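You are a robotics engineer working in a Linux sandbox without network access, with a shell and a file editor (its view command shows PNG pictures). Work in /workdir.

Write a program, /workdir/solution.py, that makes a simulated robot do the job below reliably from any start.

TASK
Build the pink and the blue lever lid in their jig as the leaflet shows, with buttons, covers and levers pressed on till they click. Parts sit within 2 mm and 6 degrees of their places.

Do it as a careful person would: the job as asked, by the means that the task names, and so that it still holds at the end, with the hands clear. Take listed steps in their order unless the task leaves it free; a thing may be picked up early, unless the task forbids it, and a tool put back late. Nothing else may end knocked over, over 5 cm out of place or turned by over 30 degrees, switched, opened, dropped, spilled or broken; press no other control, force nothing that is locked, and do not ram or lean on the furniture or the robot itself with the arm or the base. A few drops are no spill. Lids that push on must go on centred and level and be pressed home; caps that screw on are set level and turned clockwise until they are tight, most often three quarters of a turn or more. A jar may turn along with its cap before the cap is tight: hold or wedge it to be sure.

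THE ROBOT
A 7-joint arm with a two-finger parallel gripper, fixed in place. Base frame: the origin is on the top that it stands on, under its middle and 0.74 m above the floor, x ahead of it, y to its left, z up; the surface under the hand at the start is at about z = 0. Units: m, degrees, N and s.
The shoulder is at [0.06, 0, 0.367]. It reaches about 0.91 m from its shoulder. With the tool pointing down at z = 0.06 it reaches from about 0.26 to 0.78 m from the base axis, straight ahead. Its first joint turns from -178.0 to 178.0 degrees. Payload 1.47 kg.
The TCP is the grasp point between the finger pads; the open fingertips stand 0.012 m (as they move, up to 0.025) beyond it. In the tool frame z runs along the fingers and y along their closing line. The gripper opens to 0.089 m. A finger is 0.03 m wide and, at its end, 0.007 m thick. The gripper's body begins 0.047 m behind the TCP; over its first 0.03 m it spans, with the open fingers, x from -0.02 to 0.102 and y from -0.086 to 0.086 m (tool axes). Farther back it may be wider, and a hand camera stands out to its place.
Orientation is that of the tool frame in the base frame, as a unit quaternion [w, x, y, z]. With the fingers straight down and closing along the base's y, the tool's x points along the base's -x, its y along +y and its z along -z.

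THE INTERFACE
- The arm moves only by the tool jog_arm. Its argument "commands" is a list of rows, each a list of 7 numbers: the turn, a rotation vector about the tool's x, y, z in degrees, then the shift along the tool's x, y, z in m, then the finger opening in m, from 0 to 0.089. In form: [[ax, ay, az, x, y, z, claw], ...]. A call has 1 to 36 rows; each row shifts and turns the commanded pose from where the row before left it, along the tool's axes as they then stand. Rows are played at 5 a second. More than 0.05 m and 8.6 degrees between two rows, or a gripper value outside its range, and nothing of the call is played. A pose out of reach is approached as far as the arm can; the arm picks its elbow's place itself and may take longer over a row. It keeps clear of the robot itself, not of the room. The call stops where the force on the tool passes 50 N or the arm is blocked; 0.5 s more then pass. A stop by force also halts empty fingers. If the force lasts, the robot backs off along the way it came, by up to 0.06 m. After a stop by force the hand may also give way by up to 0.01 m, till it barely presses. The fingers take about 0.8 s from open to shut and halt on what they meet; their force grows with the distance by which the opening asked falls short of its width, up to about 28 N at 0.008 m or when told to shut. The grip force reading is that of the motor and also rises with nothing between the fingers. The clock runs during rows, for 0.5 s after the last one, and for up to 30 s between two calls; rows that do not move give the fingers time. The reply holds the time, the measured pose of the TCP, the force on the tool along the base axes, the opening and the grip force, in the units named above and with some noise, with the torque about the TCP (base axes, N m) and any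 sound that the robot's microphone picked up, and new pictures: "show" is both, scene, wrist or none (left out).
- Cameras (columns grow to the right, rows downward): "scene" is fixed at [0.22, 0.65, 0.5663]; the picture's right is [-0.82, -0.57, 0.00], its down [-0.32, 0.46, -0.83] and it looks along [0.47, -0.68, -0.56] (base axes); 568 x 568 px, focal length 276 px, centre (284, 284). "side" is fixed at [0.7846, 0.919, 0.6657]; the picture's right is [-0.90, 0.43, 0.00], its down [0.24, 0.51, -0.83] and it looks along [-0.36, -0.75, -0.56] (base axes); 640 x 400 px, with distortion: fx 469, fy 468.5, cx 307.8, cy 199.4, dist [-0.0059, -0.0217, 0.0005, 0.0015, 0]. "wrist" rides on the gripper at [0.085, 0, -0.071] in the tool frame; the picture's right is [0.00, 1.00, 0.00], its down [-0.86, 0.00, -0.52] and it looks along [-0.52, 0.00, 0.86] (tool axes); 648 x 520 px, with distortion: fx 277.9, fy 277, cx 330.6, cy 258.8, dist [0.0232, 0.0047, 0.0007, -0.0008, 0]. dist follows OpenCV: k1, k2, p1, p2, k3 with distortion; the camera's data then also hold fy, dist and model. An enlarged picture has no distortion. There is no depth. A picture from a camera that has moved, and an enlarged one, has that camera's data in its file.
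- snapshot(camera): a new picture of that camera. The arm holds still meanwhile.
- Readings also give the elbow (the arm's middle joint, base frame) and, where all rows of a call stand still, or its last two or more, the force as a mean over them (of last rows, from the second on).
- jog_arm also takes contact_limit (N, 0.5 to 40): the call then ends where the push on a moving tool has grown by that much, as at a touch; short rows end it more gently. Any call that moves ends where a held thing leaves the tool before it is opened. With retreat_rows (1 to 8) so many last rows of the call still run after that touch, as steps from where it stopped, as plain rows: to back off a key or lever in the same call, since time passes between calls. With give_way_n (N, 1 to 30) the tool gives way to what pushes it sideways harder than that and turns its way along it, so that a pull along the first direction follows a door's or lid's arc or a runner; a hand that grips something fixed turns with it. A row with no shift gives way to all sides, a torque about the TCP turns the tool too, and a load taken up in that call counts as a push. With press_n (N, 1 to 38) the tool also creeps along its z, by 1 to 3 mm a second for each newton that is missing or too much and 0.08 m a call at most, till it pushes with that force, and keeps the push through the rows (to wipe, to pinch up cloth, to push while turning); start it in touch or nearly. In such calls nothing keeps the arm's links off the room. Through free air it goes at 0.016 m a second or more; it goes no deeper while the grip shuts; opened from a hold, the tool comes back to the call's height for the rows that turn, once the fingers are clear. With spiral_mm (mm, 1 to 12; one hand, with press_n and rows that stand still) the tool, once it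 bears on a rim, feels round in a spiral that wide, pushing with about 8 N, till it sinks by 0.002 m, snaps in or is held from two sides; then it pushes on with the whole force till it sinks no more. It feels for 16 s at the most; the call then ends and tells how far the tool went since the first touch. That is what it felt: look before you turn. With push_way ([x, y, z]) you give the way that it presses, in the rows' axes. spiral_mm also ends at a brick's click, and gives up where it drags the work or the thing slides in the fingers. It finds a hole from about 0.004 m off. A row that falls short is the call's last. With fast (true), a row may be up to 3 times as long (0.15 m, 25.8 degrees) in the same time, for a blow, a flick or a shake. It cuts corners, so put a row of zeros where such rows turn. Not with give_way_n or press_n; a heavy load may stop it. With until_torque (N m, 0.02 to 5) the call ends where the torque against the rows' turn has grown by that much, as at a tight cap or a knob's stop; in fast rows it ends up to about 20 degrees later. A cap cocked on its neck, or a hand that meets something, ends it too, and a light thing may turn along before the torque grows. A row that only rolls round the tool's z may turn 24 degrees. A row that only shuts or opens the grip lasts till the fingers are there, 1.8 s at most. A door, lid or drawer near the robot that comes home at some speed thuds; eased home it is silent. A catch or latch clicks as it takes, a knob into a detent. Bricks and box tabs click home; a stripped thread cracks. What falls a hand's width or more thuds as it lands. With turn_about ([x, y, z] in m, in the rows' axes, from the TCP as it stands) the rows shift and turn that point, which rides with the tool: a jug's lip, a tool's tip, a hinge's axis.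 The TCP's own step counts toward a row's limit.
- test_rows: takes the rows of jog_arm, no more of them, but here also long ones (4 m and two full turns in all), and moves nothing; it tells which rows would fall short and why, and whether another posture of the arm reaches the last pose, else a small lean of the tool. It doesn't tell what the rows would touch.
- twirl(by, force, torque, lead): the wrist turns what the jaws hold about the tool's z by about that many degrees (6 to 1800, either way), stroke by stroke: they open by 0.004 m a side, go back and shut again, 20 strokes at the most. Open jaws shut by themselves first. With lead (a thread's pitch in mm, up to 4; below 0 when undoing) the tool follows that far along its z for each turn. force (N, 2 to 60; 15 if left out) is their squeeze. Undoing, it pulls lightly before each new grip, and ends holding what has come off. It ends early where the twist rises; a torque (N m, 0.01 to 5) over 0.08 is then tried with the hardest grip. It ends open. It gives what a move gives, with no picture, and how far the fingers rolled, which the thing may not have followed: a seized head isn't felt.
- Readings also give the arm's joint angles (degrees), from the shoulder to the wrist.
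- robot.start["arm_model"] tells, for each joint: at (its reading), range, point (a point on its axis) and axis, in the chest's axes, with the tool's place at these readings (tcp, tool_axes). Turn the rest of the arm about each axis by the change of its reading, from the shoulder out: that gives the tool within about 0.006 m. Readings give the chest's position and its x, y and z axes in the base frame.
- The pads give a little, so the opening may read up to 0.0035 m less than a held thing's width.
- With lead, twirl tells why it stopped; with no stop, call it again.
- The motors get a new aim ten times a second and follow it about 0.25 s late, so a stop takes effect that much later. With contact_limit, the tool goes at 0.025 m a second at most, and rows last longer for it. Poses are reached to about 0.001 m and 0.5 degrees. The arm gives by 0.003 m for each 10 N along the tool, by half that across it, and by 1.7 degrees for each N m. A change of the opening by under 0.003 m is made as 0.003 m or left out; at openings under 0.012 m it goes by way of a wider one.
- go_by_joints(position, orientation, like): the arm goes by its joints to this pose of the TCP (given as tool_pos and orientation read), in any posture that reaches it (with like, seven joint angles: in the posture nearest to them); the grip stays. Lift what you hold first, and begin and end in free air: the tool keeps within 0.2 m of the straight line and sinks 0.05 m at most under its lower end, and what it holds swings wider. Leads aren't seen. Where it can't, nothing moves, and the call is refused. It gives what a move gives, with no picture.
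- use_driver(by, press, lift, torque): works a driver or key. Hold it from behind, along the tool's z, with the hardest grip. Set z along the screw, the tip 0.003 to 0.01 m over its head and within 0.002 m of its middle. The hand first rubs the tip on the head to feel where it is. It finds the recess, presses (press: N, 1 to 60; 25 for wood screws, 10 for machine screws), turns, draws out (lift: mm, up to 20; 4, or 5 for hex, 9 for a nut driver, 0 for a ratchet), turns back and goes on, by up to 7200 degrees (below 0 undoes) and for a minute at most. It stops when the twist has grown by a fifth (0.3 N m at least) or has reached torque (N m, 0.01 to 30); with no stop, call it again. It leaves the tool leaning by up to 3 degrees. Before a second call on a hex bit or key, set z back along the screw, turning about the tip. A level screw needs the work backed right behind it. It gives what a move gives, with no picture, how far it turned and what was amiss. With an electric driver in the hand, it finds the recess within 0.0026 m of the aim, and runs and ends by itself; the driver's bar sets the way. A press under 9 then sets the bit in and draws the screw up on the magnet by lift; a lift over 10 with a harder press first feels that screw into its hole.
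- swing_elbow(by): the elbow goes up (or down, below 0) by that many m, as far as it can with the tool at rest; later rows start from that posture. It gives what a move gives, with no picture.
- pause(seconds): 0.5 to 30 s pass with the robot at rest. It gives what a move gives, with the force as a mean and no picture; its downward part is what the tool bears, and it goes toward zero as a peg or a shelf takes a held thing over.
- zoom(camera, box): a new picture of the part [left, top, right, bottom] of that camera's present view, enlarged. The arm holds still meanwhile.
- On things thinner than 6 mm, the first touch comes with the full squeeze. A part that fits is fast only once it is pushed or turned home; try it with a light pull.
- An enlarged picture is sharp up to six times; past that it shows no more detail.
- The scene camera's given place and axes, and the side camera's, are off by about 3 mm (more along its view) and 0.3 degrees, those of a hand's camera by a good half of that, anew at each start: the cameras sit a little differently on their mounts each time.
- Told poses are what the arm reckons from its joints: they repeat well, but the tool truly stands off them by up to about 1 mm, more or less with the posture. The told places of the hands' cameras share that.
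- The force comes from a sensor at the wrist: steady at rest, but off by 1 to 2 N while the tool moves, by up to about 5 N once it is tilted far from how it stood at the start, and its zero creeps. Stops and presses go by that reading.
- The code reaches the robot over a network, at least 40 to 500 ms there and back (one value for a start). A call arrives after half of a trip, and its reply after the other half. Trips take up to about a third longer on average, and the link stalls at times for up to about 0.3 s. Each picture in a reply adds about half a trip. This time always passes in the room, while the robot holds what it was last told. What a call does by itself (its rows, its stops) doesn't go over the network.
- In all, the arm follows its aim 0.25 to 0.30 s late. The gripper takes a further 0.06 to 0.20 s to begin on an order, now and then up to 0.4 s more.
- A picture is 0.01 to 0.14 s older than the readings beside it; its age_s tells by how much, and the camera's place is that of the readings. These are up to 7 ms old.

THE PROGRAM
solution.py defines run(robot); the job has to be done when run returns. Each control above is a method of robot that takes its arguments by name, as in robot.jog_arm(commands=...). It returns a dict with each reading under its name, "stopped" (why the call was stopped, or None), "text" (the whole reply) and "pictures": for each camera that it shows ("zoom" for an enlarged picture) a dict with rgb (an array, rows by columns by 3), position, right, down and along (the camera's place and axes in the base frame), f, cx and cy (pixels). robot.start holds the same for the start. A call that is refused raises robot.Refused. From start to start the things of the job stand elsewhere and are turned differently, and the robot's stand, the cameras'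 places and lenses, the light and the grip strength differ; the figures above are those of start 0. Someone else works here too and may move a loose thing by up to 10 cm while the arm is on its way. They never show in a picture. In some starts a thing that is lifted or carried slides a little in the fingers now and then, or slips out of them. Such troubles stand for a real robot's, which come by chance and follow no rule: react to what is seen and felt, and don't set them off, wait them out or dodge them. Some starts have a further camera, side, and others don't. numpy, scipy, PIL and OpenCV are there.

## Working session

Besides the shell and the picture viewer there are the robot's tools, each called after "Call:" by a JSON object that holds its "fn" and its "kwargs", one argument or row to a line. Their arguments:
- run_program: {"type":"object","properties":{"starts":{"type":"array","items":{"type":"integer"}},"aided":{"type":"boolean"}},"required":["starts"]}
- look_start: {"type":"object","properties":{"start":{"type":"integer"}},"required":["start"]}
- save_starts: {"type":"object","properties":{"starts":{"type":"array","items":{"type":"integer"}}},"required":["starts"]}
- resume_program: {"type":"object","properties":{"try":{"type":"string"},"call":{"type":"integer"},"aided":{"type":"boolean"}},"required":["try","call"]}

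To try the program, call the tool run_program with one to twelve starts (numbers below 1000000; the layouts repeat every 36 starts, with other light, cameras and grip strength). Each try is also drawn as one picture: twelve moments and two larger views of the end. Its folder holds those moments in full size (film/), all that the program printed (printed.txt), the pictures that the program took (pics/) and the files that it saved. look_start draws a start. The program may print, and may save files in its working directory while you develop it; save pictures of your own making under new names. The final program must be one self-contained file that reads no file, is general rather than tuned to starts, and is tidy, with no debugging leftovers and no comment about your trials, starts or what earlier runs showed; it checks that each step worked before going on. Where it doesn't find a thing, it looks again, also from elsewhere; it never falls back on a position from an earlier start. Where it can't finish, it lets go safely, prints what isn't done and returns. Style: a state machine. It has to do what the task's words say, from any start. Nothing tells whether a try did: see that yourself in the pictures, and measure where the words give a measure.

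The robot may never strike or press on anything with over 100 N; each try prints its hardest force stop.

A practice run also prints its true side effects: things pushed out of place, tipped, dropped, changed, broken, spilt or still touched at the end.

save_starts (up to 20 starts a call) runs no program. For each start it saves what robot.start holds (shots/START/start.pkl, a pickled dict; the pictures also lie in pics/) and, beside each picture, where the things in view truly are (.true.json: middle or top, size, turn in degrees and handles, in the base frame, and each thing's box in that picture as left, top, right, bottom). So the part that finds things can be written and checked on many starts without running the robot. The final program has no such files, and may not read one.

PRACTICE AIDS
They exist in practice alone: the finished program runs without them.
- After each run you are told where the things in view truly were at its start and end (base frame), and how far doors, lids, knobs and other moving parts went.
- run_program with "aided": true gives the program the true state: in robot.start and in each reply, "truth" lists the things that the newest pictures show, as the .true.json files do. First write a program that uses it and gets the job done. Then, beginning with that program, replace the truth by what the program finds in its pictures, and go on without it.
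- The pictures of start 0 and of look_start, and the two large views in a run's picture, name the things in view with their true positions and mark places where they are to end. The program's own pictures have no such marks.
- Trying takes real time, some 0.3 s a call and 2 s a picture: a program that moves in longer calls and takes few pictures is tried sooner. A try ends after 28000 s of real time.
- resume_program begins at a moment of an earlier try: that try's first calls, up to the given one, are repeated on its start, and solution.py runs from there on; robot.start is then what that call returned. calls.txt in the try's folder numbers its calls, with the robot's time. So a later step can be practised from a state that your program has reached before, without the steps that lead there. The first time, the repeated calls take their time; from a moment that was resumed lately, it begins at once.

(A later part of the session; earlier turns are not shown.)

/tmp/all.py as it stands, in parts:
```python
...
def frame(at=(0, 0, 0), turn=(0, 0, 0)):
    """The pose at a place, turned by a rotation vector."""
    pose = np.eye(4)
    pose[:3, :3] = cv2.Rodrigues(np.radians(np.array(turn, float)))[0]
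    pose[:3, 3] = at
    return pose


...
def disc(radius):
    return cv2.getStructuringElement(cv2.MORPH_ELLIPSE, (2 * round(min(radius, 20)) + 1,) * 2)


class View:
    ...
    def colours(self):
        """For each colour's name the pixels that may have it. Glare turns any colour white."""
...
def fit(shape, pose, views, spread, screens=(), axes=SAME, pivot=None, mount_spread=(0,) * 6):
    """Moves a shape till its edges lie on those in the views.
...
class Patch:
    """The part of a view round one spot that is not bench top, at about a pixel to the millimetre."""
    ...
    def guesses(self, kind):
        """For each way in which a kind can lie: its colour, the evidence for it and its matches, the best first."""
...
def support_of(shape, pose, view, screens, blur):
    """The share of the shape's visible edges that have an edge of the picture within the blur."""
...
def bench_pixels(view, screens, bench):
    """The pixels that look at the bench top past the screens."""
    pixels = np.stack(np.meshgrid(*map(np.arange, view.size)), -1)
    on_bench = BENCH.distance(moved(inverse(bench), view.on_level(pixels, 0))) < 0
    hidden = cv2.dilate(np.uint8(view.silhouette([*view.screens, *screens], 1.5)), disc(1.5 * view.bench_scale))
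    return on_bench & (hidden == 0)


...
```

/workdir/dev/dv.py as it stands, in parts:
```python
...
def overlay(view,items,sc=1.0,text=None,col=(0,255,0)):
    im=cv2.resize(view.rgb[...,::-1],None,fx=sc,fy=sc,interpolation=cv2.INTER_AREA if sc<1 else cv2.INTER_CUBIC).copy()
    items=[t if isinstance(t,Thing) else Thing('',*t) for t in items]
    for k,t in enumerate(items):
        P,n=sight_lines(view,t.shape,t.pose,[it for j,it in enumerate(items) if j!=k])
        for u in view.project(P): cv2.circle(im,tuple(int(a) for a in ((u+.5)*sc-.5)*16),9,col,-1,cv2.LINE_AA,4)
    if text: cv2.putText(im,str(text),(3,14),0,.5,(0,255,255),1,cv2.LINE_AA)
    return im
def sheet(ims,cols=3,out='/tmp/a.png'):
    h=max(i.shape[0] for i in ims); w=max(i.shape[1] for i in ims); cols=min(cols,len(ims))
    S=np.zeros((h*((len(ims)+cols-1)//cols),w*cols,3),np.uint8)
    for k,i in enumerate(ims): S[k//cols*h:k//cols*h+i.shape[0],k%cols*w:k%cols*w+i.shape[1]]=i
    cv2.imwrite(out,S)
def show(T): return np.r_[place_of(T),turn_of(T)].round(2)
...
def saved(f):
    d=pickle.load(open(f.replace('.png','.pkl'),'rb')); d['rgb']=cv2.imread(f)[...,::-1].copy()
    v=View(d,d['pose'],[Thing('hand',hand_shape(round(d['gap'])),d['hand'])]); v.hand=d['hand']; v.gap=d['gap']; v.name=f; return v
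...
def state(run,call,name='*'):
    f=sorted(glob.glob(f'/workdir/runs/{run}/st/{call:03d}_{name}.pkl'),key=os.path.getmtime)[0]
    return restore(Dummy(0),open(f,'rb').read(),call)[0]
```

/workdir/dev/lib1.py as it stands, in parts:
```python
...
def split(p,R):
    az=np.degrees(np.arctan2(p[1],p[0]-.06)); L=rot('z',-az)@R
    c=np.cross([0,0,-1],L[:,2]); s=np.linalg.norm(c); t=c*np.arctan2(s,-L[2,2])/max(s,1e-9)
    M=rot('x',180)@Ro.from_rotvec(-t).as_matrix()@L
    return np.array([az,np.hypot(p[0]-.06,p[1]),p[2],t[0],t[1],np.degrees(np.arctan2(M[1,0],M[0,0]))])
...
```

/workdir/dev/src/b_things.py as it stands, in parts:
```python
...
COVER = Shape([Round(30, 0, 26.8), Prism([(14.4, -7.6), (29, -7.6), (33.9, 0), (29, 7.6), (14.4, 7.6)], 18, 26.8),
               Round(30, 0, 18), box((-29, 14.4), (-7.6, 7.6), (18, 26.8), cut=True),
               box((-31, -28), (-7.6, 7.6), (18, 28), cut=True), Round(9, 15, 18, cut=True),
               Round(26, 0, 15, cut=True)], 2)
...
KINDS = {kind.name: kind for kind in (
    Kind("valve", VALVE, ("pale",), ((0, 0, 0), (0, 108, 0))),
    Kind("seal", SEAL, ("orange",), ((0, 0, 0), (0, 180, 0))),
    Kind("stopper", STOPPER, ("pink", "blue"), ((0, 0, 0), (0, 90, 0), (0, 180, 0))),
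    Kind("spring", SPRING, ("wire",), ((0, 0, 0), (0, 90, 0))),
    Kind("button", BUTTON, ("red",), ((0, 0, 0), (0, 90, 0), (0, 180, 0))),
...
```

```bash
cd /workdir/dev; cat src/g_scouting.py src/h_holding.py; cat dbg.py lg.sh dv.py
```

```text
# ---------------------------------------------------------------- scouting

Outlook = namedtuple("Outlook", "pose window shown")
SURE = 0.5  # the weight from which a sighting is trusted


class Scout:
    """Looks over the bench and keeps the room's list of loose things up to date."""
    WINDOWS = {300: (168, 20, 492, 280), 210: (116, 2, 544, 345)}  # by the hand's height

    def __init__(self, pilot, eye, leaflet):
        self.pilot, self.room, self.eye, self.leaflet = pilot, pilot.room, eye, leaflet
        self.kinds = [JIG_KIND]
        grid = moved(leaflet.pose, np.array(list(product(range(-570, 571, 30), range(-70, 621, 30), [0]))))
        free = (LEAFLET.distance(moved(inverse(leaflet.pose), grid)) > 12) & (STAND.distance(grid + 85 * Z) > 0)
        self.spots = grid[free & (norm(grid - PIVOT, axis=1) < 850)]
        self.outlooks = list(self.find_outlooks())

    def find_outlooks(self):
        azimuths = heading_of(self.spots.mean(0) - PIVOT) + np.arange(-105, 106, 15)
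        for azimuth, radius, height, spin in product(azimuths, (230, 300, 380, 470, 560, 650), self.WINDOWS,
                                                     (0, -80, 80, -150, 150)):
            pose, window = from_polar(azimuth, radius, height, 0, 0, spin), self.WINDOWS[height]
            view = self.eye.preview(pose)
            pixels = view.project(self.spots)
            shown = ((pixels > np.add(window[:2], 14)) & (pixels < (window[2] - 14, min(window[3] - 14, 290)))).all(1)
            if shown.any() and self.pilot.hand_clearance(pose, OPEN) > 12:
                shown[shown] = view.shows(self.spots[shown] + 4 * Z, self.room.screens())
                yield Outlook(pose, window, shown)

    def search(self, found=None, focus=None):
        """Looks from one outlook after another, first round the focus, till found() holds, and tells whether it does.

        With nothing to be found, it looks till it has covered the bench.
        """
        weights = np.ones(len(self.spots))
        if focus is not None:
            weights = 0.03 + np.exp(-norm((self.spots - focus)[:, :2], axis=1) / 90)
        outlooks, pictures, checked = list(self.outlooks), 0, []
        while outlooks and pictures < 24:
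            here = polar(self.pilot.arm.aim)
            efforts = 1 + abs(np.array([polar(outlook.pose) for outlook in outlooks]) - here) @ [0.01, 0, 0, 0, 0, 0.001]
            gains = np.array([weights[outlook.shown].sum() for outlook in outlooks])
            if found() if found else gains.max() < 20:
                break
            outlook = outlooks.pop((gains / efforts).argmax())
            if not self.pilot.try_travel(outlook.pose, OPEN):
                continue
            pictures += 1
            _, doubts = self.register(self.eye.take(outlook.window))
            weights[outlook.shown] *= 0.02
            for doubt in doubts[:3]:
                known = any(thing.stands_over(doubt) and thing.weight > SURE for thing in self.room.loose)
                if not (known or found and found()) and sum(norm(doubt - place) < 25 for place in checked) < 2:
                    checked.append(doubt)
                    self.register(self.eye.look_round(doubt, 40 + max(kind.shape.radius for kind in self.kinds)))
        return found and found()

    def visit(self, part):
        """Goes to a near outlook that shows as much as may be of the part against the bench."""
        def drawback(pose):
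            view = self.eye.preview(pose)
            behind = moved(inverse(self.leaflet.pose), view.on_level(view.project(points), 0))
            shown = view.shows(points, self.room.screens()) & (BENCH.distance(behind) < 0)
            return norm(view.eye - part.middle) - 600 * shown.mean()
        points = moved(part.pose, part.shape.bounds.corners) + 8 * CUBE * (1, 1, 0)
        near = norm(self.spots - part.middle, axis=1).argsort()[:4]
        poses = [outlook.pose for outlook in self.outlooks if outlook.shown[near].any()]
        if not any(self.pilot.try_travel(pose, OPEN) for pose in sorted(poses, key=drawback)):
            self.room.loose.remove(part)
            raise NoWay("there is no place to look at it from")

    def register(self, view):
        """Takes in what the view shows; gives the things seen and the doubtful places."""
        found = fit(LEAFLET, self.leaflet.pose, [view], (4, 4, 0, 0, 0, 0.8), self.room.screens(self.leaflet))
        if found.seen * view.bench_scale > 500 and found.support > 0.5:
            self.leaflet.pose, self.leaflet.margin = found.pose, 2
        screens = self.room.screens()
        clear = bench_pixels(view, screens, self.leaflet.pose)
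        things, doubts = sightings(view, self.kinds, screens, clear)
        known = [old for old in self.room.loose if not self.is_gone(old, view, clear)]
        fresh = []
        for thing in things:
            same = [old for old in known if (old.name == "rest") == (thing.name == "rest")
                    and (old.stands_over(thing.middle) or thing.stands_over(old.middle))]
            if thing.name == "lever":
                thing.tints = [tint_of(view, thing), *(tint for old in same for tint in old.tints)]
            if all(thing.weight > 0.7 * old.weight for old in same):
                known = [old for old in known if old not in same]
                fresh.append(thing)
        self.room.loose = known + fresh
        note('  seen', *(f'{t.name} {t.colour} {show(t.pose)} {t.info} w{t.weight:.1f}{"" if t in fresh else " (old)"};' for t in things), 'doubts', *(d[:2].round() for d in doubts))  #dbg
        return things, doubts

    def examine(self, part):
        """The part as a close look from here shows it, or None."""
        self.room.loose.remove(part)
        view = self.eye.look_round(part.middle, part.shape.radius + 38)
        things = [thing for thing in self.register(view)[0] if thing in self.room.loose
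                  and (thing.name, thing.colour) == (part.name, part.colour)]
        found = min(things, key=lambda thing: norm(thing.middle - part.middle), default=None)
        if found:
            found.examined, found.weight = True, max(found.weight, 1)
            found.tints += part.tints * found.stands_over(part.middle)
            if found.name == "lever":
                self.look_again(found, view)
        return found

    def look_again(self, part, view):
        """Settles a part's height and tilt with a second view from the side."""
        start = self.pilot.arm.aim
        poses = [backed(start, back) @ frame(Y * side) for back in (10, 40) for side in (70, -70, 45, -45)]
        if not any(self.pilot.hand_clearance(pose, self.pilot.arm.gap) > 10 and self.pilot.try_travel(pose) for pose in poses):
            return
        views = [view, self.eye.look_round(part.middle, part.shape.radius + 25)]
        ray = view.eye - part.middle
        fits = [fit(part.shape, frame(ray / ray[2] * (height - part.middle[2])) @ part.pose, views, (3, 3, 3, 6, 8, 3),
                    self.room.screens(), axes=turned(Z, heading_of(part.pose[:3, 0]))) for height in (5, 11, 18)]
        note('  stereo', *(f'{show(f.pose)} {f.support:.2f};' for f in fits))  #dbg
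        part.pose = max(fits, key=lambda found: found.support).pose
        self.pilot.travel(start)

    @staticmethod
    def is_gone(thing, view, clear):
        """Whether the view shows bare bench where the thing was."""
        if not view.frames(thing.corners).all():
            return False
        pixels = view.silhouette([thing])
        return clear[pixels].mean() > 0.7 and view.covered[pixels & clear].mean() < 0.15
# ----------------------------------------------------------------- holding

# Where the pads take a part, its width there, how far the fingertips reach below that point, and the headings of
# the closing line, all in the part's axes. A part is built in with its first grip; the other is for turning it over.
Grip = namedtuple("Grip", "centre width reach headings")
ALL_ROUND = range(0, 360, 10)
GRIPS = {"valve": [Grip(34 * Z, 7, 10, ALL_ROUND)],
         "seal": [Grip(7.5 * Z, 14, 3, ALL_ROUND), Grip(1.5 * Z, 34, 3, ALL_ROUND)],
         "stopper": [Grip(18 * Z, 51, 6, ALL_ROUND)],
         "spring": [Grip(10 * Z, 12.5, 4, ALL_ROUND)],
         "button": [Grip(5.5 * Z, 14, 3, ALL_ROUND)],
         "cover": [Grip(15 * Z, 60, 5, [heading for heading in ALL_ROUND if 40 < heading % 180 < 140])],
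         "lever": [Grip(4.6 * Z - 27 * X, 17.8, 2.2, (90, 270)), Grip(2 * Z, 65.8, 5, (0, 180))]}
HOVER = 60

# The hand's pose on the part, the part's pose in the hand, and the opening with which the fingers come down.
Hold = namedtuple("Hold", "pose held grip opening cost")


def hand_turn(heading, lean):
    """The hand pointing down with its closing line along the heading; a lean above zero lifts the camera."""
    return turned(Z, heading + 90) @ turned(X, 180) @ turned(Y, lean)


def hand_at(point, heading, lean, gap, reach):
    """The pose in which the pads meet at the point, with their lowest corner so far below it."""
    sine, cosine = np.sin(np.radians(abs(lean))), np.cos(np.radians(lean))
    inset = min(15, reach / 2 / sine) if lean else 15
    pad = (np.sign(lean) * (inset - 15), 0, fingertip(gap) - (reach - inset * sine) / cosine)
    return frame(point) @ hand_turn(heading, lean) @ frame(np.negative(pad))


def askew(held):
    """By how much a part's axis is off that of the hand."""
    return 180 - tilt_of(held)


def is_roomy(pose):
    """Whether the wrist is far enough from the shoulder for small moves to all sides."""
    return norm(moved(pose, WRIST) - SHOULDER) > 232


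class Planner:
    """Chooses how to take parts and how to put them down."""
    LEANS = (0, 14, -14, 28, -28, 40, 50, 56)

    def __init__(self, pilot):
        self.pilot, self.room = pilot, pilot.room

    def wrist_effort(self, pose):
        """The cost of turning the hand from where it is to this pose, and of coming near the end of its spin."""
        spin, aim = spin_of(pose), self.pilot.arm.aim
        return abs(spin - spin_of(aim)) / 90 + abs(pose[2, 0] - aim[2, 0]) + max(0, abs(spin) - 120) / 40

    def rough_holds(self, part, shunned, skew):
        """The ways to take the part, heeding nothing else in the room. The skew gives those between the usual ones."""
        for grip in GRIPS[part.name]:
            centre = moved(part.pose, grip.centre)
            for axis in compass(np.add(grip.headings, skew * (len(grip.headings) > 2))) @ part.pose[:3, :3].T:
                if abs(axis[2]) > (0.13 if KINDS[part.name].is_round else 0.55):
                    continue
                levelled = frame(centre, swing(axis, unit(axis * (1, 1, 0)))) @ frame(-centre) @ part.pose
                for lean, (spare, rise) in product(np.minimum(self.LEANS + skew * np.sign(self.LEANS), 57), ((14, 0), (7, 0), (7, 2))):
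                    pose = hand_at(centre + Z * rise, heading_of(axis), lean, grip.width, min(grip.reach, centre[2] - 2))
                    if norm(moved(pose, WRIST) - SHOULDER) > 722:
                        continue
                    held = inverse(pose) @ levelled
                    cost = (0.1 * abs(lean) + 0.2 * askew(held) + (14 - spare) / 3 + rise + self.wrist_effort(pose)
                            + 8 * (grip is not GRIPS[part.name][0]) + 10 * sum(agree(pose, bad, 25, 25) for bad in shunned))
                    yield Hold(pose, held, grip, grip.width + spare, cost)

    def clearance(self, hold, part, but):
        """The least clearance of the hand on its way down to the part."""
        pads = moved(inverse(hold.held), hand_balls(round(hold.opening))[:, :3])
        fingers = moved(inverse(hold.held), hand_balls(round(hold.grip.width) + 3)[:, :3])
        if min(part.shape.distance(pads).min(), part.shape.distance(fingers).min()) < 0.3:
            return -1
        but = [part, self.room.table, *but]
        least = self.pilot.hand_clearance(hold.pose, hold.grip.width, but)
        for back in (0, 20, 40, HOVER):
            if least > 0:
                least = min(least, self.pilot.hand_clearance(backed(hold.pose, back), hold.opening, but))
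        return least

    def holds(self, part, shunned=(), but=()):
        """The free holds within the arm's reach, the best first. A tight fit adds to a hold's cost."""
        for skew in (0, 5, -2.5, 2.5):
            rough, waiting = sorted(self.rough_holds(part, shunned, skew), key=lambda hold: -hold.cost), []
            while rough or waiting:
                if waiting and not (rough and rough[-1].cost < waiting[-1].cost):
                    hold = waiting.pop()
                    if self.pilot.reaches(hold.pose, backed(hold.pose, HOVER)):
                        yield hold
                else:
                    hold = rough.pop()
                    clearance = self.clearance(hold, part, but)
                    if clearance > 0:
                        waiting.append(hold._replace(cost=hold.cost + max(0, 6 - clearance)))
                        waiting.sort(key=lambda hold: -hold.cost)

    def placing(self, name, held, seat):
        """The part's pose, turned about its axis if it is round, in which the hand can bring it to its seat, or None."""
        gap = GRIPS[name][0].width + 7
        seats = [seat @ turned(Z, spin) for spin in (ALL_ROUND if KINDS[name].is_round else [0])]
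        for seat in sorted(seats, key=lambda seat: self.wrist_effort(seat @ inverse(held))):
            poses = [raised(seat @ inverse(held), by) for by in (1, 25, 55)]
            if (all(is_roomy(pose) and self.pilot.hand_clearance(pose, gap) > 0 for pose in poses)
                    and self.pilot.reaches(*poses)):
                return seat
        return None

    def plan(self, part, seat, shunned, keen):
        """A hold, and whether it lets the part go straight to its seat; else it has to be set down and taken anew.

        When keen, an awkward hold that leads to the seat is preferred to setting the part down.
        """
        best, tried = None, []
        for hold in self.holds(part, shunned):
            best = best or hold
            if seat is None or hold.cost > best.cost + (16 if keen else 7):
                break
            if hold.grip is GRIPS[part.name][0] and askew(hold.held) < (36 if keen else 20):
                key = hold.held[:3, 2] if KINDS[part.name].is_round else hold.held[:3, :3]
                if not any(np.allclose(key, old, atol=0.02) for old in tried):
                    tried.append(key)
                    if self.placing(part.name, hold.held, seat) is not None:
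                        return hold, True
        return best, False

    def pressing(self, part, point):
        """The pose in which the shut fingers touch this point of the part from above."""
        headings = ALL_ROUND if KINDS[part.name].is_round else heading_of(part.pose[:3, 0]) + np.array([0, 180])
        for lean in (0, 8, 16, 24):
            poses = [hand_at(moved(part.pose, point), heading, sign * lean, 0, 0) for heading in headings for sign in (1, -1)]
            for pose in sorted(poses, key=self.wrist_effort):
                if is_roomy(pose) and self.pilot.reaches(pose, raised(pose, 35)):
                    return pose
        raise NoWay("the hand cannot get at it to press it")

    def blocker(self, part):
        """A loose part without which this one could be taken, or None."""
        near = [thing for thing in self.room.loose if thing is not part and thing.name in GRIPS
                and norm(thing.middle - part.middle) < 150]
        near.sort(key=lambda thing: norm(thing.middle - part.middle))
        return next((thing for thing in near if next(self.holds(part, but=[thing]), None)), None)

    def restings(self, load, opening, spots):
        """Poses that stand the load on a free spot, as upright as the hand can turn it."""
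        upright = np.degrees(np.arctan2(load.pose[0, 2], -load.pose[2, 2]))
        lean = np.clip(upright, -50 if upright < -85 else -33, 55)
        spots, balls = spots[abs(norm(spots - PIVOT, axis=1) - 450) < 150], hand_balls(round(opening))
        for spot in sorted(spots, key=lambda spot: norm(spot - place_of(self.pilot.arm.aim))):
            if self.room.clearance(np.array([[*(spot + 10 * Z), load.shape.radius + 40]]), [self.room.table]) > 0:
                for spin in sorted((-90, 90, -45, 45), key=lambda spin: (-abs(spin), abs(spin - spin_of(self.pilot.arm.aim)))):
                    turn = hand_turn(heading_of(spot - PIVOT) + spin - 90, lean)
                    low = min(moved(turn, load.corners)[:, 2].min(), (moved(turn, balls[:, :3])[:, 2] - balls[:, 3]).min() - 1)
                    pose = frame((spot - moved(turn, load.middle)) * (1, 1, 0) - Z * low) @ turn
                    if (all(self.pilot.hand_clearance(backed(pose, back), opening, [self.room.table]) > 8 for back in (0, HOVER))
                            and self.pilot.reaches(pose, backed(pose, HOVER))):
                        yield pose
import pickle as _pk, time as _tm
_N=[0]; _T0=_tm.time(); np.set_printoptions(precision=1,suppress=True,linewidth=220)
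def show(T): return np.r_[place_of(T),turn_of(T)].round(1)
def note(*a):
    with open('log.txt','a') as f: print(*a,file=f)
def trace(arm,r):
    note('   t%.1f'%r.get('time',0),polar(arm.pose).round(1),'J',arm.joints.round(0),'F',arm.force.round(1),'g%.1f'%arm.gap,r.get('heard',''),r['stopped'] or '', 'REACH' if 'reach' in r['text'] else '')
def keep(view,arm):
    _N[0]+=1; note('   view',_N[0])
    cv2.imwrite('v%03d.png'%_N[0],view.rgb[...,::-1])
    _pk.dump(dict(f=view.focal,cx=view.centre[0]+.5,cy=view.centre[1]+.5,pose=view.pose,hand=arm.pose,gap=arm.gap),open('v%03d.pkl'%_N[0],'wb'))
import io as _io, base64 as _b64, zlib as _zl, os as _os
class Counted:
    def __init__(s,robot,n=0): s.robot,s.n,s.start,s.Refused=robot,n,robot.start,robot.Refused
    def __getattr__(s,name):
        def call(**k):
            s.n+=1; return getattr(s.robot,name)(**k)
        return call
class _P(_pk.Pickler):
    def persistent_id(s,o):
        if isinstance(o,Counted): return ('robot',)
        if isinstance(o,(Shape,Kind)) or isinstance(o,type) and o.__name__ in globals() and o.__module__==Job.__module__:
            for k,v in globals().items():
                if v is o: return ('g',k)
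            if isinstance(o,Kind): return ('kind',o.name)
        if isinstance(o,Stage): return ('stage',o.part)
        if isinstance(o,Grip): return ('grip',*[(k,i) for k in GRIPS for i,g in enumerate(GRIPS[k]) if g is o][0])
        if isinstance(o,list) and o and isinstance(o[0],Outlook): return ('none',)
        if isinstance(o,np.ndarray) and o.size>1e5: return ('none',)
def snap(job,state):
    _os.makedirs('st',exist_ok=True)
    b=_io.BytesIO(); _P(b).dump((job,state.__name__,_N[0]))
    open('st/%03d_%s.pkl'%(job.robot.n,state.__name__),'wb').write(_zl.compress(b.getvalue()))
def restore(robot,blob,n):
    robot=Counted(robot,n)
    class U(_pk.Unpickler):
        def persistent_load(s,p):
            return {'robot':lambda:robot,'g':lambda:globals()[p[1]],'kind':lambda:KINDS[p[1]],'none':lambda:None,
                    'stage':lambda:[t for t in STAGES if t.part==p[1]][0],'grip':lambda:GRIPS[p[1]][p[2]]}[p[0]]()
    job,name,_N[0]=U(_io.BytesIO(_zl.decompress(blob))).load()
    if job.scout: job.scout.outlooks=list(job.scout.find_outlooks())
    return job,name
def run(robot):
    job=Job(Counted(robot)); job.run(job.find_bench)
#!/bin/bash
# lg.sh run from to [width]
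grep -v '^   t' /workdir/runs/$1/log.txt | awk -v a="$2" -v b="$3" '$0~a{f=1} $0~b{if(f&&n++>0||f&&$0!~a)exit} f' | sed -e 's/  */ /g' -e 's/\[ /[/g' | awk '/^ view/{v=$2;next} {if(v){printf "v%s ",v;v=""} print}' | cut -c1-${4:-170}
import json,glob,sys,pickle,time,os
_src=''.join(open(f).read() for f in sorted(glob.glob('/workdir/dev/src/*.py')))
exec(compile(_src,'/tmp/all.py','exec')); open('/tmp/all.py','w').write(_src)
np.set_printoptions(precision=2,suppress=True,linewidth=200)
def picture(f):
    j=json.load(open(f.replace('.png','.json'))); j['rgb']=cv2.imread(f)[...,::-1].copy()
    return j
def load(f,mount=SAME):
    v=View(picture(f)); v.told=v.pose; v.pose=v.pose@mount; return v
def overlay(view,items,sc=1.0,text=None,col=(0,255,0)):
    im=cv2.resize(view.rgb[...,::-1],None,fx=sc,fy=sc,interpolation=cv2.INTER_AREA if sc<1 else cv2.INTER_CUBIC).copy()
    items=[t if isinstance(t,Thing) else Thing('',*t) for t in items]
    for k,t in enumerate(items):
        P,n=sight_lines(view,t.shape,t.pose,[it for j,it in enumerate(items) if j!=k])
        for u in view.project(P): cv2.circle(im,tuple(int(a) for a in ((u+.5)*sc-.5)*16),9,col,-1,cv2.LINE_AA,4)
    if text: cv2.putText(im,str(text),(3,14),0,.5,(0,255,255),1,cv2.LINE_AA)
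    return im
def sheet(ims,cols=3,out='/tmp/a.png'):
    h=max(i.shape[0] for i in ims); w=max(i.shape[1] for i in ims); cols=min(cols,len(ims))
    S=np.zeros((h*((len(ims)+cols-1)//cols),w*cols,3),np.uint8)
    for k,i in enumerate(ims): S[k//cols*h:k//cols*h+i.shape[0],k%cols*w:k%cols*w+i.shape[1]]=i
    cv2.imwrite(out,S)
def show(T): return np.r_[place_of(T),turn_of(T)].round(2)
CAM=np.eye(4); CAM[:3,:3]=Rotation.from_matrix(np.array([[0,1,0],[-0.8563,0,-0.5165],[-0.5165,0,0.8563]]).T).as_matrix(); CAM[:3,3]=(85,0,-71)
def hand_of(v): return v.told@inverse(CAM)
def trace(*a): pass
def start(i): return pickle.load(open(f'/workdir/shots/{i}/start.pkl','rb'))
class Dummy:
    class Refused(Exception): pass
    def __init__(s,i): s.start=start(i)
def saved(f):
    d=pickle.load(open(f.replace('.png','.pkl'),'rb')); d['rgb']=cv2.imread(f)[...,::-1].copy()
    v=View(d,d['pose'],[Thing('hand',hand_shape(round(d['gap'])),d['hand'])]); v.hand=d['hand']; v.gap=d['gap']; v.name=f; return v
_d=open('/workdir/dev/dbg.py').read(); _keep=(show,trace)
exec(_d[:_d.index('def run(')]); show,trace=_keep
def note(*a): print(*a)
def state(run,call,name='*'):
    f=sorted(glob.glob(f'/workdir/runs/{run}/st/{call:03d}_{name}.pkl'),key=os.path.getmtime)[0]
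    return restore(Dummy(0),open(f,'rb').read(),call)[0]
```

```bash
cd /workdir/dev; ./lg.sh 023_start1 'STATE choose cover pink' 'STATE choose lever pink' 260 | head -70; grep -n 'cover blue' ../runs/023_start1/log.txt | grep -v STATE | cut -c1-50 | head
```

```text
STATE choose cover pink 396 s call 286
plan cover [142. 630.9 -0. 0. 0. 80.2] [82.6 636.2 30.8 -0. 0. -42.4] open 74 cost 0.4 True
STATE approach cover pink 397 s call 286
v48  seen cover pink [141.5 631.5 0. 0. 0. 80.5] (3245, 0.9, 1.0, 0.62) w3.8; doubts
plan cover [141.5 631.5 0. 0. 0. 80.5] [82.6 636.8 30.8 -0. 0. -42.2] open 74 cost 0.0 True
STATE grasp cover pink 404 s call 291
grasped 59.7 [0.2 -0.5 -0.3 0.1 -0.1 0.1]
STATE carry cover pink 411 s call 294
STATE line_up cover pink 417 s call 297
v49 held [-0.5 0. 0.1] [0.1 -0.2 -0.1] 0.46
base stopper [-0.1 -0.2 0. ] [0. 0. -0.] 0.51
STATE insert cover pink 419 s call 299
insert 0 height 39.7 off [-0.2 -0.4 1.2 -0.1 -0.1 0.1]
STATE release cover pink 424 s call 302
v50 seated [-0.6 -0.6 0.6 0.1 0.2 -0.5] 0.59 550
STATE press cover pink 427 s call 306
pressed 1 force 14.5 [-0.6 -0.2 -0.8]
STATE next_step cover pink 450 s call 317
STATE choose cover blue 450 s call 317
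plan cover [251.8 74.1 -0. 0. 0. 21.2] [21.1 205.5 33.8 9. 10.7 -39.9] open 74 cost 5.7 True
STATE approach cover blue 451 s call 317
v51  seen cover blue [252. 74.7 0. -0. -0. -159.6] (2169, 0.57, 1.0, 0.38) w4.0; doubts
plan cover [252. 74.7 0. -0. -0. -159.6] [21.3 206. 33.8 9.2 10.6 -40.8] open 74 cost 4.2 True
STATE grasp cover blue 460 s call 322
grasped 59.7 [-0.4 0.4 0.4 0.1 -0.2 -0.2]
STATE carry cover blue 466 s call 325
STATE line_up cover blue 475 s call 328
v52 held [0.1 -0. 0.3] [-0.1 -0.3 -0.3] 0.43
base stopper [-0.5 0.9 0. ] [0. 0. 0.] 0.69
STATE insert cover blue 477 s call 330
insert 0 height 39.6 off [0.1 0.2 1.1 -0.1 -0.1 -0.2]
STATE release cover blue 481 s call 332
v53 seated [0.3 0.2 0.7 -0.2 -0.2 -0.1] 0.57 564
STATE press cover blue 485 s call 336
pressed 1 force 17.7 [0.2 -0.3 -0.7]
STATE next_step cover blue 506 s call 347
30:  seen cover blue [251.7  74.5  -0.    0.    0.
58:  seen cover blue [251.8  74.1  -0.    0.    0.
538:  seen cover blue [ 252.    74.7    0.    -0. 
```

```bash
cd /workdir/dev; cat > t30.py <<'E'
from dv import *
R='/workdir/runs/023_start1/'
v=saved(R+'v051.png')
ims=[overlay(v,[],1.0),overlay(v,[(COVER,frame((252,74.7,0),(0,0,-159.6)))],1.0),overlay(v,[(COVER,frame((252,74.7,0),(0,0,21)))],1.0)]
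for n in (52,53): ims.append(overlay(saved(R+'v%03d.png'%n),[]))
sheet(ims,3)
E
python3 t30.py; sed -n '30p;58p' ../runs/023_start1/log.txt | cut -c1-300
```

```text
  seen cover blue [251.7  74.5  -0.    0.    0.   21.1] (2699, 0.73, 1.0, 0.58) w1.6; rest black [ 406.2   60.5    0.    -0.    -0.  -179.8] (1744, 0.92, 1.0, 0.48) w1.9; stopper blue [429.2 247.6   0.    0.    0.    0. ] (2194, 0.84, 1.0, 0.67) w1.5; seal orange [347.3  12.4   0.    0.    0.    0. 
  seen cover blue [251.8  74.1  -0.    0.    0.   21.2] (2786, 0.77, 1.0, 0.63) w1.5; rest black [406.3  59.5   0.    0.    0.    0.3] (1756, 0.89, 1.0, 0.5) w1.9; seal orange [347.3  12.2   0.    0.    0.    0. ] (988, 0.97, 1.0, 0.75) w1.7; doubts
```

View /tmp/a.png

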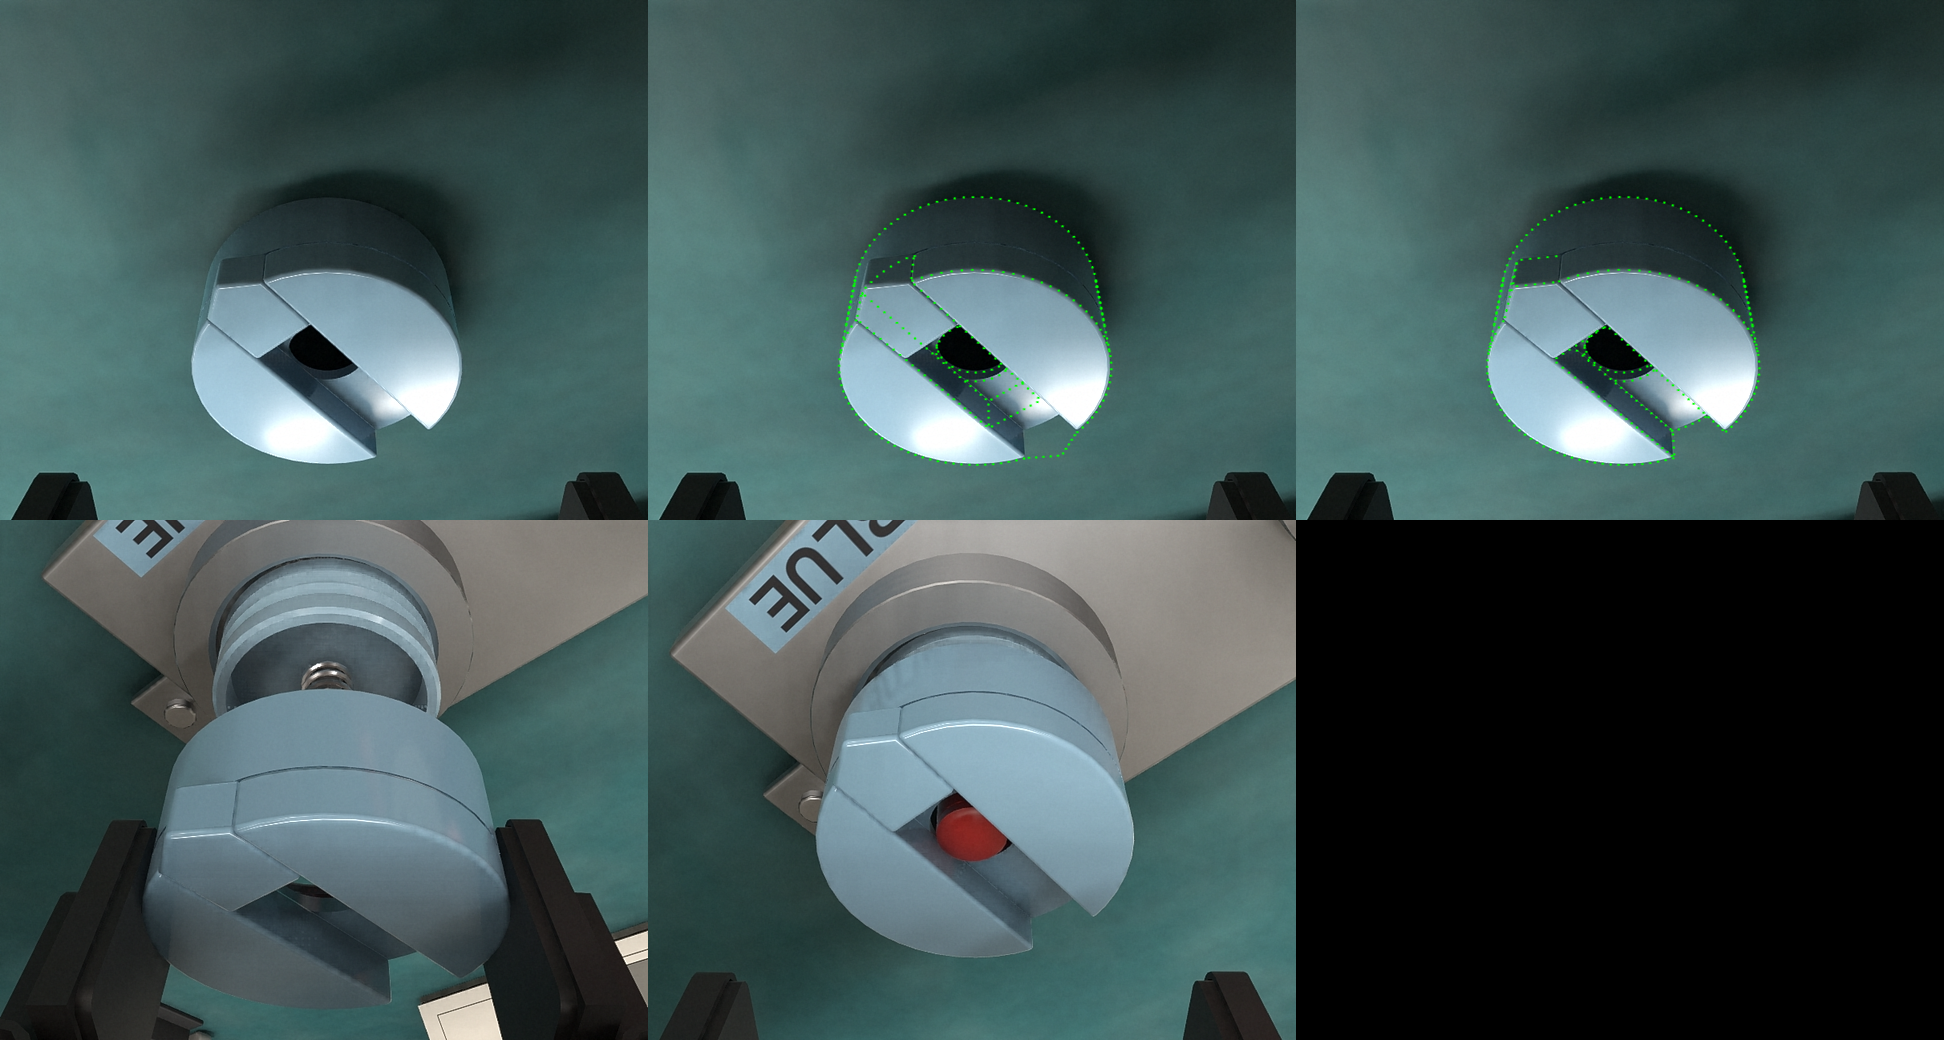

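```bash
cd /workdir/dev; cat > t30.py <<'E'
from dv import *
R='/workdir/runs/023_start1/'
v=saved(R+'v051.png')
job=state('023_start1',317,'approach')
screens=job.room.screens()
clear=bench_pixels(v,screens,job.scout.leaflet.pose)
scale=v.bench_scale
left = cv2.morphologyEx(np.uint8((v.covered > 0.5) & clear), cv2.MORPH_CLOSE, disc(scale))
left = cv2.morphologyEx(left, cv2.MORPH_OPEN, disc(1.3 * scale))
count, labels, stats, _ = cv2.connectedComponentsWithStats(left)
spot = labels == 1 + stats[1:, 4].argmax()
patch=Patch(v,spot,clear,1.5*40)
for colour,ev,matches in patch.guesses(KINDS['cover']):
    print(colour)
    for m in matches[:36]:
        print('  ',show(m.pose),round(m.area),'%.2f'%m.share,'%.2f'%support_of(COVER,m.pose,v,screens,1.2))
    break
for h in (21,-159):
    f=fit(COVER,frame((252,74.7,0),(0,0,h)),[v],(1.5,1.5,0,0,0,8),screens); print(show(f.pose),f.support)
v2=saved(R+'v052.png')
sheet([overlay(v,[]),cv2.cvtColor(np.uint8(v.covered*255),cv2.COLOR_GRAY2BGR),cv2.cvtColor(np.uint8(v.colours['blue']*255),cv2.COLOR_GRAY2BGR)])
E
python3 t30.py
```

```text
blue
   [ 251.2   75.9    0.    -0.    -0.  -110. ] 2255 0.66 0.43
   [ 251.1   76.6   -0.    -0.    -0.  -100. ] 2253 0.66 0.34
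   [250.8  76.7   0.   -0.   -0.  -90. ] 2250 0.66 0.33
   [ 250.6   76.     0.    -0.    -0.  -120. ] 2247 0.66 0.42
   [252.   75.4   0.    0.    0.  170. ] 2244 0.65 0.49
   [ 250.9   75.8    0.    -0.    -0.  -130. ] 2241 0.65 0.44
   [250.4  76.6   0.    0.    0.  -80. ] 2239 0.66 0.32
   [252.   75.4   0.    0.    0.  150. ] 2239 0.65 0.45
   [250.9  75.5  -0.    0.    0.  140. ] 2238 0.65 0.40
   [251.8  75.6  -0.    0.    0.  130. ] 2237 0.65 0.43
   [252.   75.7   0.    0.    0.  180. ] 2237 0.65 0.46
   [252.1  75.7   0.    0.    0.  160. ] 2237 0.65 0.38
   [ 251.1   75.6    0.    -0.    -0.  -140. ] 2233 0.65 0.49
   [250.4  76.3   0.    0.    0.  -40. ] 2233 0.67 0.35
   [ 250.8   75.7    0.    -0.    -0.  -170. ] 2233 0.64 0.46
   [250.3  76.4   0.    0.    0.  -20. ] 2233 0.67 0.32
   [250.4  76.1   0.    0.    0.   10. ] 2232 0.67 0.45
   [250.9  76.1   0.    0.    0.   30. ] 2232 0.67 0.47
   [251.5  75.4   0.    0.    0.  120. ] 2232 0.65 0.46
   [251.   76.2   0.    0.    0.  -70. ] 2230 0.67 0.39
   [250.4  76.4   0.    0.    0.    0. ] 2230 0.67 0.39
   [250.5  75.8   0.    0.    0.   20. ] 2229 0.67 0.53
   [250.2  76.1   0.    0.    0.  -10. ] 2229 0.67 0.37
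   [250.2  76.    0.    0.    0.  -30. ] 2229 0.67 0.36
   [250.8  75.8   0.    0.    0.   90. ] 2228 0.65 0.41
   [249.9  75.2   0.    0.    0.   70. ] 2228 0.65 0.38
   [250.7  76.1   0.    0.    0.  -60. ] 2227 0.67 0.37
   [250.4  75.9   0.    0.    0.  -50. ] 2226 0.67 0.37
   [250.5  75.1   0.    0.    0.   60. ] 2226 0.65 0.43
   [250.2  75.2   0.    0.    0.   80. ] 2226 0.65 0.41
   [250.9  75.2   0.    0.    0.  100. ] 2225 0.65 0.45
   [ 250.8   76.     0.    -0.    -0.  -160. ] 2222 0.65 0.46
   [251.2  75.2   0.    0.    0.  110. ] 2222 0.65 0.46
   [ 250.4   75.6    0.    -0.    -0.  -150. ] 2222 0.65 0.45
   [250.   75.5   0.    0.    0.   40. ] 2221 0.66 0.39
   [250.2  75.3   0.    0.    0.   50. ] 2220 0.65 0.41
[252.4  74.6   0.    0.    0.   20.7] 0.4269900434399011
[ 252.4   74.6    0.    -0.    -0.  -159. ] 0.38087214125424235
```

View /tmp/a.png

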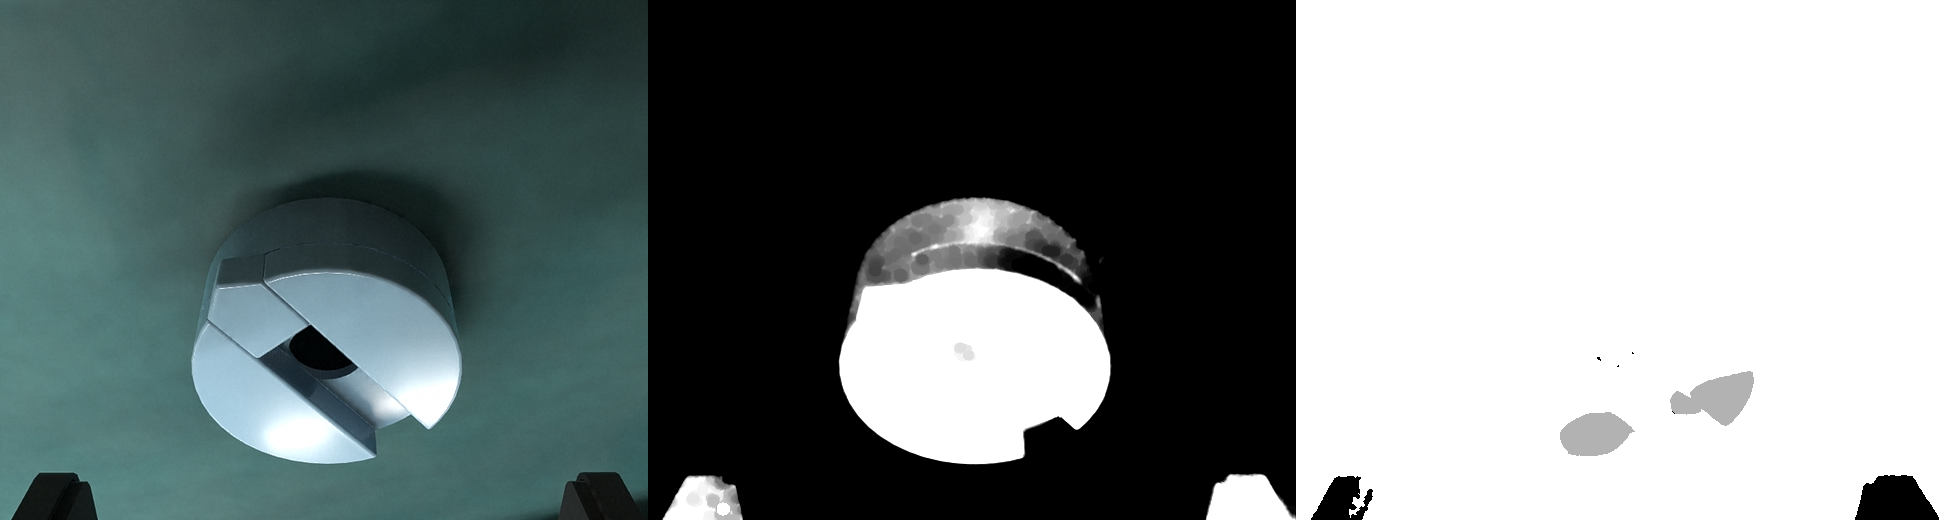

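```bash
cd /workdir/dev; cat > t31.py <<'E'
from dv import *
import re
rows=[]
for d in sorted(glob.glob('/workdir/runs/0[12][0-9]_start*')):
    if int(d.split('/')[-1][:3])<18 or not os.path.exists(d+'/log.txt'): continue
    n=0
    for l in open(d+'/log.txt'):
        if l.startswith('   view'): n=int(l.split()[1])
        if l.startswith('  seen'):
            for m in re.finditer(r'cover (\w+) \[([^\]]*)\] \(([^)]*)\) w([\d.]+)',l):
                p=np.array(m.group(2).split(),float)
                rows.append((d,n,m.group(1),p,float(m.group(4))))
print(len(rows))
pickle.dump(rows,open('/tmp/covers.pkl','wb'))
for r in rows: print(r[0][14:],r[1],r[2],r[3],r[4])
E
python3 t31.py | cut -c1-110 | awk 'NR<100'
cat > t32.py <<'E'
from dv import *
R='/workdir/runs/023_start1/'
v=saved(R+'v051.png')
a=overlay(v,[(COVER,frame((252.4,74.6,0),(0,0,20.7)))],3.0)[500:1450,500:1450]
v=saved(R+'v048.png')
b=overlay(v,[(COVER,frame((141.5,631.5,0),(0,0,80.5)))],3.0)[500:1450,500:1450]
sheet([a,b])
E
python3 t32.py
```

```text
95
018_start0 5 pink [ 762.7  224.2   -0.    -0.    -0.  -172. ] 1.3
018_start0 7 blue [324.3 -31.6   0.    0.    0.  141.6] 1.5
018_start0 8 blue [324.3 -31.6  -0.    0.    0.  141.6] 1.9
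018_start0 11 blue [324.5 -31.6  -0.    0.    0.  141.2] 1.8
018_start0 60 pink [ 763.7  223.8    0.    -0.    -0.  -172.1] 3.6
018_start0 61 pink [581.4 257.1   0.    0.    0.  156.1] 3.5
018_start0 62 pink [581.7 257.2   0.    0.    0.  156. ] 3.8
018_start0 65 blue [324.4 -31.8   0.    0.    0.  141.7] 3.8
018_start1 5 pink [140.5 630.6  -0.    0.    0.   80.6] 1.4
018_start1 8 blue [252.2  74.4  -0.    0.    0.   21.1] 1.6
018_start1 12 pink [141.6 631.   -0.    0.    0.   81.1] 1.6
018_start1 15 blue [252.   74.7  -0.    0.    0.   21.3] 1.5
018_start1 67 pink [141.3 631.6   0.    0.    0.   80.2] 3.8
018_start1 72 blue [220.5  -4.8  -0.    0.    0.   15.2] 1.4
018_start1 74 blue [220.1  -4.9  -0.    0.    0.   15.1] 1.4
018_start1 76 blue [220.1  -5.1  -0.    0.    0.   15. ] 1.4
018_start1 77 blue [220.8  -3.9   0.    0.    0.   15.1] 4.0
018_start1 78 blue [350.9 -80.3   0.    0.    0.   35. ] 4.0
018_start1 79 blue [350.7 -80.9   0.    0.    0.   34.9] 3.7
018_start1 85 blue [669.  121.9  30.   72.7 -63.7 -63.7] 0.4
018_start1 91 blue [669.2 121.6  30.   72.4 -64.2 -64.2] 0.1
018_start1 101 blue [669.3 121.9  30.   72.7 -63.6 -63.6] 0.1
018_start1 116 blue [670.1 122.3  30.   72.6 -63.9 -63.9] 0.0
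018_start1 120 blue [669.1 121.   30.   72.2 -64.5 -64.5] 0.0
018_start1 142 blue [668.6 121.5  30.   72.7 -63.8 -63.8] 0.4
018_start1 147 blue [669.3 121.9  30.   72.3 -64.3 -64.3] 0.0
018_start2 6 blue [ 308.5 -268.6   -0.     0.     0.   143. ] 3.8
018_start2 9 pink [ 756.7    7.    -0.    -0.    -0.  -108.3] 1.3
018_start2 12 blue [ 308.  -267.9   -0.     0.     0.   143.4] 1.8
018_start2 16 pink [ 756.5    6.8   -0.    -0.    -0.  -108.7] 1.7
018_start2 51 pink [ 757.     6.9    0.    -0.    -0.  -108.6] 4.0
018_start2 54 blue [ 308.2 -268.3    0.     0.     0.   143.2] 3.8
018_start3 7 pink [558.1 309.5  -0.    0.    0.  -76.6] 1.7
018_start3 8 blue [ 382.9 -251.1   -0.    -0.    -0.  -108.9] 1.4
018_start3 9 blue [ 382.4 -251.    -0.    -0.    -0.  -109.2] 1.4
018_start3 13 pink [557.8 309.7   0.    0.    0.  -76.3] 1.5
018_start4 8 pink [ 588.6 -199.4   -0.     0.     0.   -44. ] 1.7
018_start4 10 blue [  98.8 -352.    -0.    -0.    -0.  -175. ] 1.9
018_start4 15 pink [ 588.7 -199.4   -0.     0.     0.   -43.8] 1.4
018_start4 56 pink [ 588.9 -200.1   -0.     0.     0.   -43.8] 3.8
018_start4 59 blue [  98.6 -351.5    0.    -0.    -0.  -175.2] 3.8
022_start5 5 blue [446.6  93.   -0.    0.    0.  -16.5] 1.4
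022_start5 7 pink [607.3 374.3  -0.    0.    0.  109.3] 1.4
022_start5 15 pink [607.9 374.4  -0.    0.    0.  109.6] 1.8
022_start5 27 pink [608.8 374.1  -0.    0.    0.  109.5] 1.4
022_start5 29 pink [608.1 374.5  -0.    0.    0.  109.5] 1.9
022_start5 74 blue [446.6  93.2  -0.    0.    0.  -17. ] 1.8
022_start5 75 pink [608.1 374.8  -0.    0.    0.  109.8] 1.9
022_start5 80 pink [607.6 374.3  -0.    0.    0.  109.6] 1.8
022_start5 85 pink [607.7 374.4  -0.    0.    0.  109.7] 1.9
022_start5 96 pink [606.9 374.2  -0.    0.    0.  109.5] 1.4
022_start5 97 pink [608.  374.7  -0.    0.    0.  109.5] 1.8
022_start5 98 blue [445.6  93.4  -0.    0.    0.  -17.1] 1.4
022_start5 99 blue [446.   93.8  -0.    0.    0.  -17.3] 1.3
022_start5 102 blue [447.6  94.4  -0.    0.    0.  -17. ] 3.0
022_start5 104 pink [607.9 373.8  -0.    0.    0.  109.4] 1.7
022_start5 113 pink [609.  374.3  -0.    0.    0.  109.5] 1.4
022_start5 121 pink [607.8 373.9  -0.    0.    0.  109. ] 1.5
022_start5 125 pink [607.9 373.9  -0.    0.    0.  109.3] 1.5
022_start5 126 blue [446.6  92.8  -0.    0.    0.  -16.9] 1.7
022_start5 127 pink [608.  373.9  -0.    0.    0.  109.1] 1.5
022_start5 128 blue [447.   92.9  -0.    0.    0.  -16.7] 1.4
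022_start5 129 pink [608.1 374.   -0.    0.    0.  109.4] 1.7
022_start5 136 blue [446.6  93.2  -0.    0.    0.  -17. ] 1.6
022_start5 141 pink [607.7 374.5  -0.    0.    0.  109.4] 1.8
022_start5 142 pink [607.6 374.5  -0.    0.    0.  109.4] 1.4
022_start5 153 pink [607.3 374.5  -0.    0.    0.  108.8] 1.4
022_start5 157 pink [607.7 374.1   0.    0.    0.  109.5] 3.8
022_start5 164 blue [446.6  93.2   0.    0.    0.  -17.2] 3.6
022_start7 7 pink [ 733.1    8.5   -0.    -0.    -0.  -168.8] 3.8
022_start7 9 pink [ 734.2    7.2   -0.    -0.    -0.  -168.3] 1.7
022_start7 11 blue [ 233.3 -170.6   -0.     0.     0.   -45.7] 1.5
023_start1 5 pink [141.  631.3  -0.    0.    0.   80.8] 1.4
023_start1 7 blue [251.7  74.5  -0.    0.    0.   21.1] 1.6
023_start1 11 pink [141.2 631.2  -0.    0.    0.   81.3] 1.6
023_start1 14 blue [251.8  74.1  -0.    0.    0.   21.2] 1.5
023_start1 15 pink [142.  630.9  -0.    0.    0.   80.2] 1.2
023_start1 48 pink [141.5 631.5   0.    0.    0.   80.5] 3.8
023_start1 51 blue [ 252.    74.7    0.    -0.    -0.  -159.6] 4.0
023_start3 7 pink [558.  309.7  -0.    0.    0.  -76.5] 1.7
023_start3 8 blue [ 382.2 -251.1   -0.    -0.    -0.  -108.8] 1.4
023_start3 9 blue [ 382.2 -250.7   -0.    -0.    -0.  -109.2] 1.4
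023_start3 13 pink [557.9 309.3  -0.    0.    0.  -76.2] 1.5
023_start3 50 pink [558.2 308.5   0.    0.    0.  -75.9] 3.8
023_start3 53 blue [ 382.1 -251.     0.    -0.    -0.  -109.3] 3.8
023_start6 5 blue [430.6 -47.2  -0.    0.    0.  109.9] 1.3
023_start6 10 pink [484.6 351.4  -0.    0.    0.  -76. ] 1.4
023_start6 14 pink [484.4 351.8  -0.    0.    0.  -76.7] 1.7
023_start6 51 pink [484.3 352.    0.    0.    0.  -76.4] 3.8
023_start6 54 blue [431.5 -46.6   0.    0.    0.  109.6] 3.8
023_start7 6 pink [ 732.5    7.2   -0.    -0.    -0.  -168.9] 3.8
023_start7 8 pink [ 733.9    6.5   -0.    -0.    -0.  -168.5] 1.7
023_start7 10 blue [ 233.  -170.6   -0.     0.     0.   -45.5] 1.5
023_start7 54 pink [ 733.8    7.3    0.    -0.    -0.  -168.5] 3.9
023_start7 57 blue [ 233.  -169.7    0.     0.     0.   -45.3] 4.0
```

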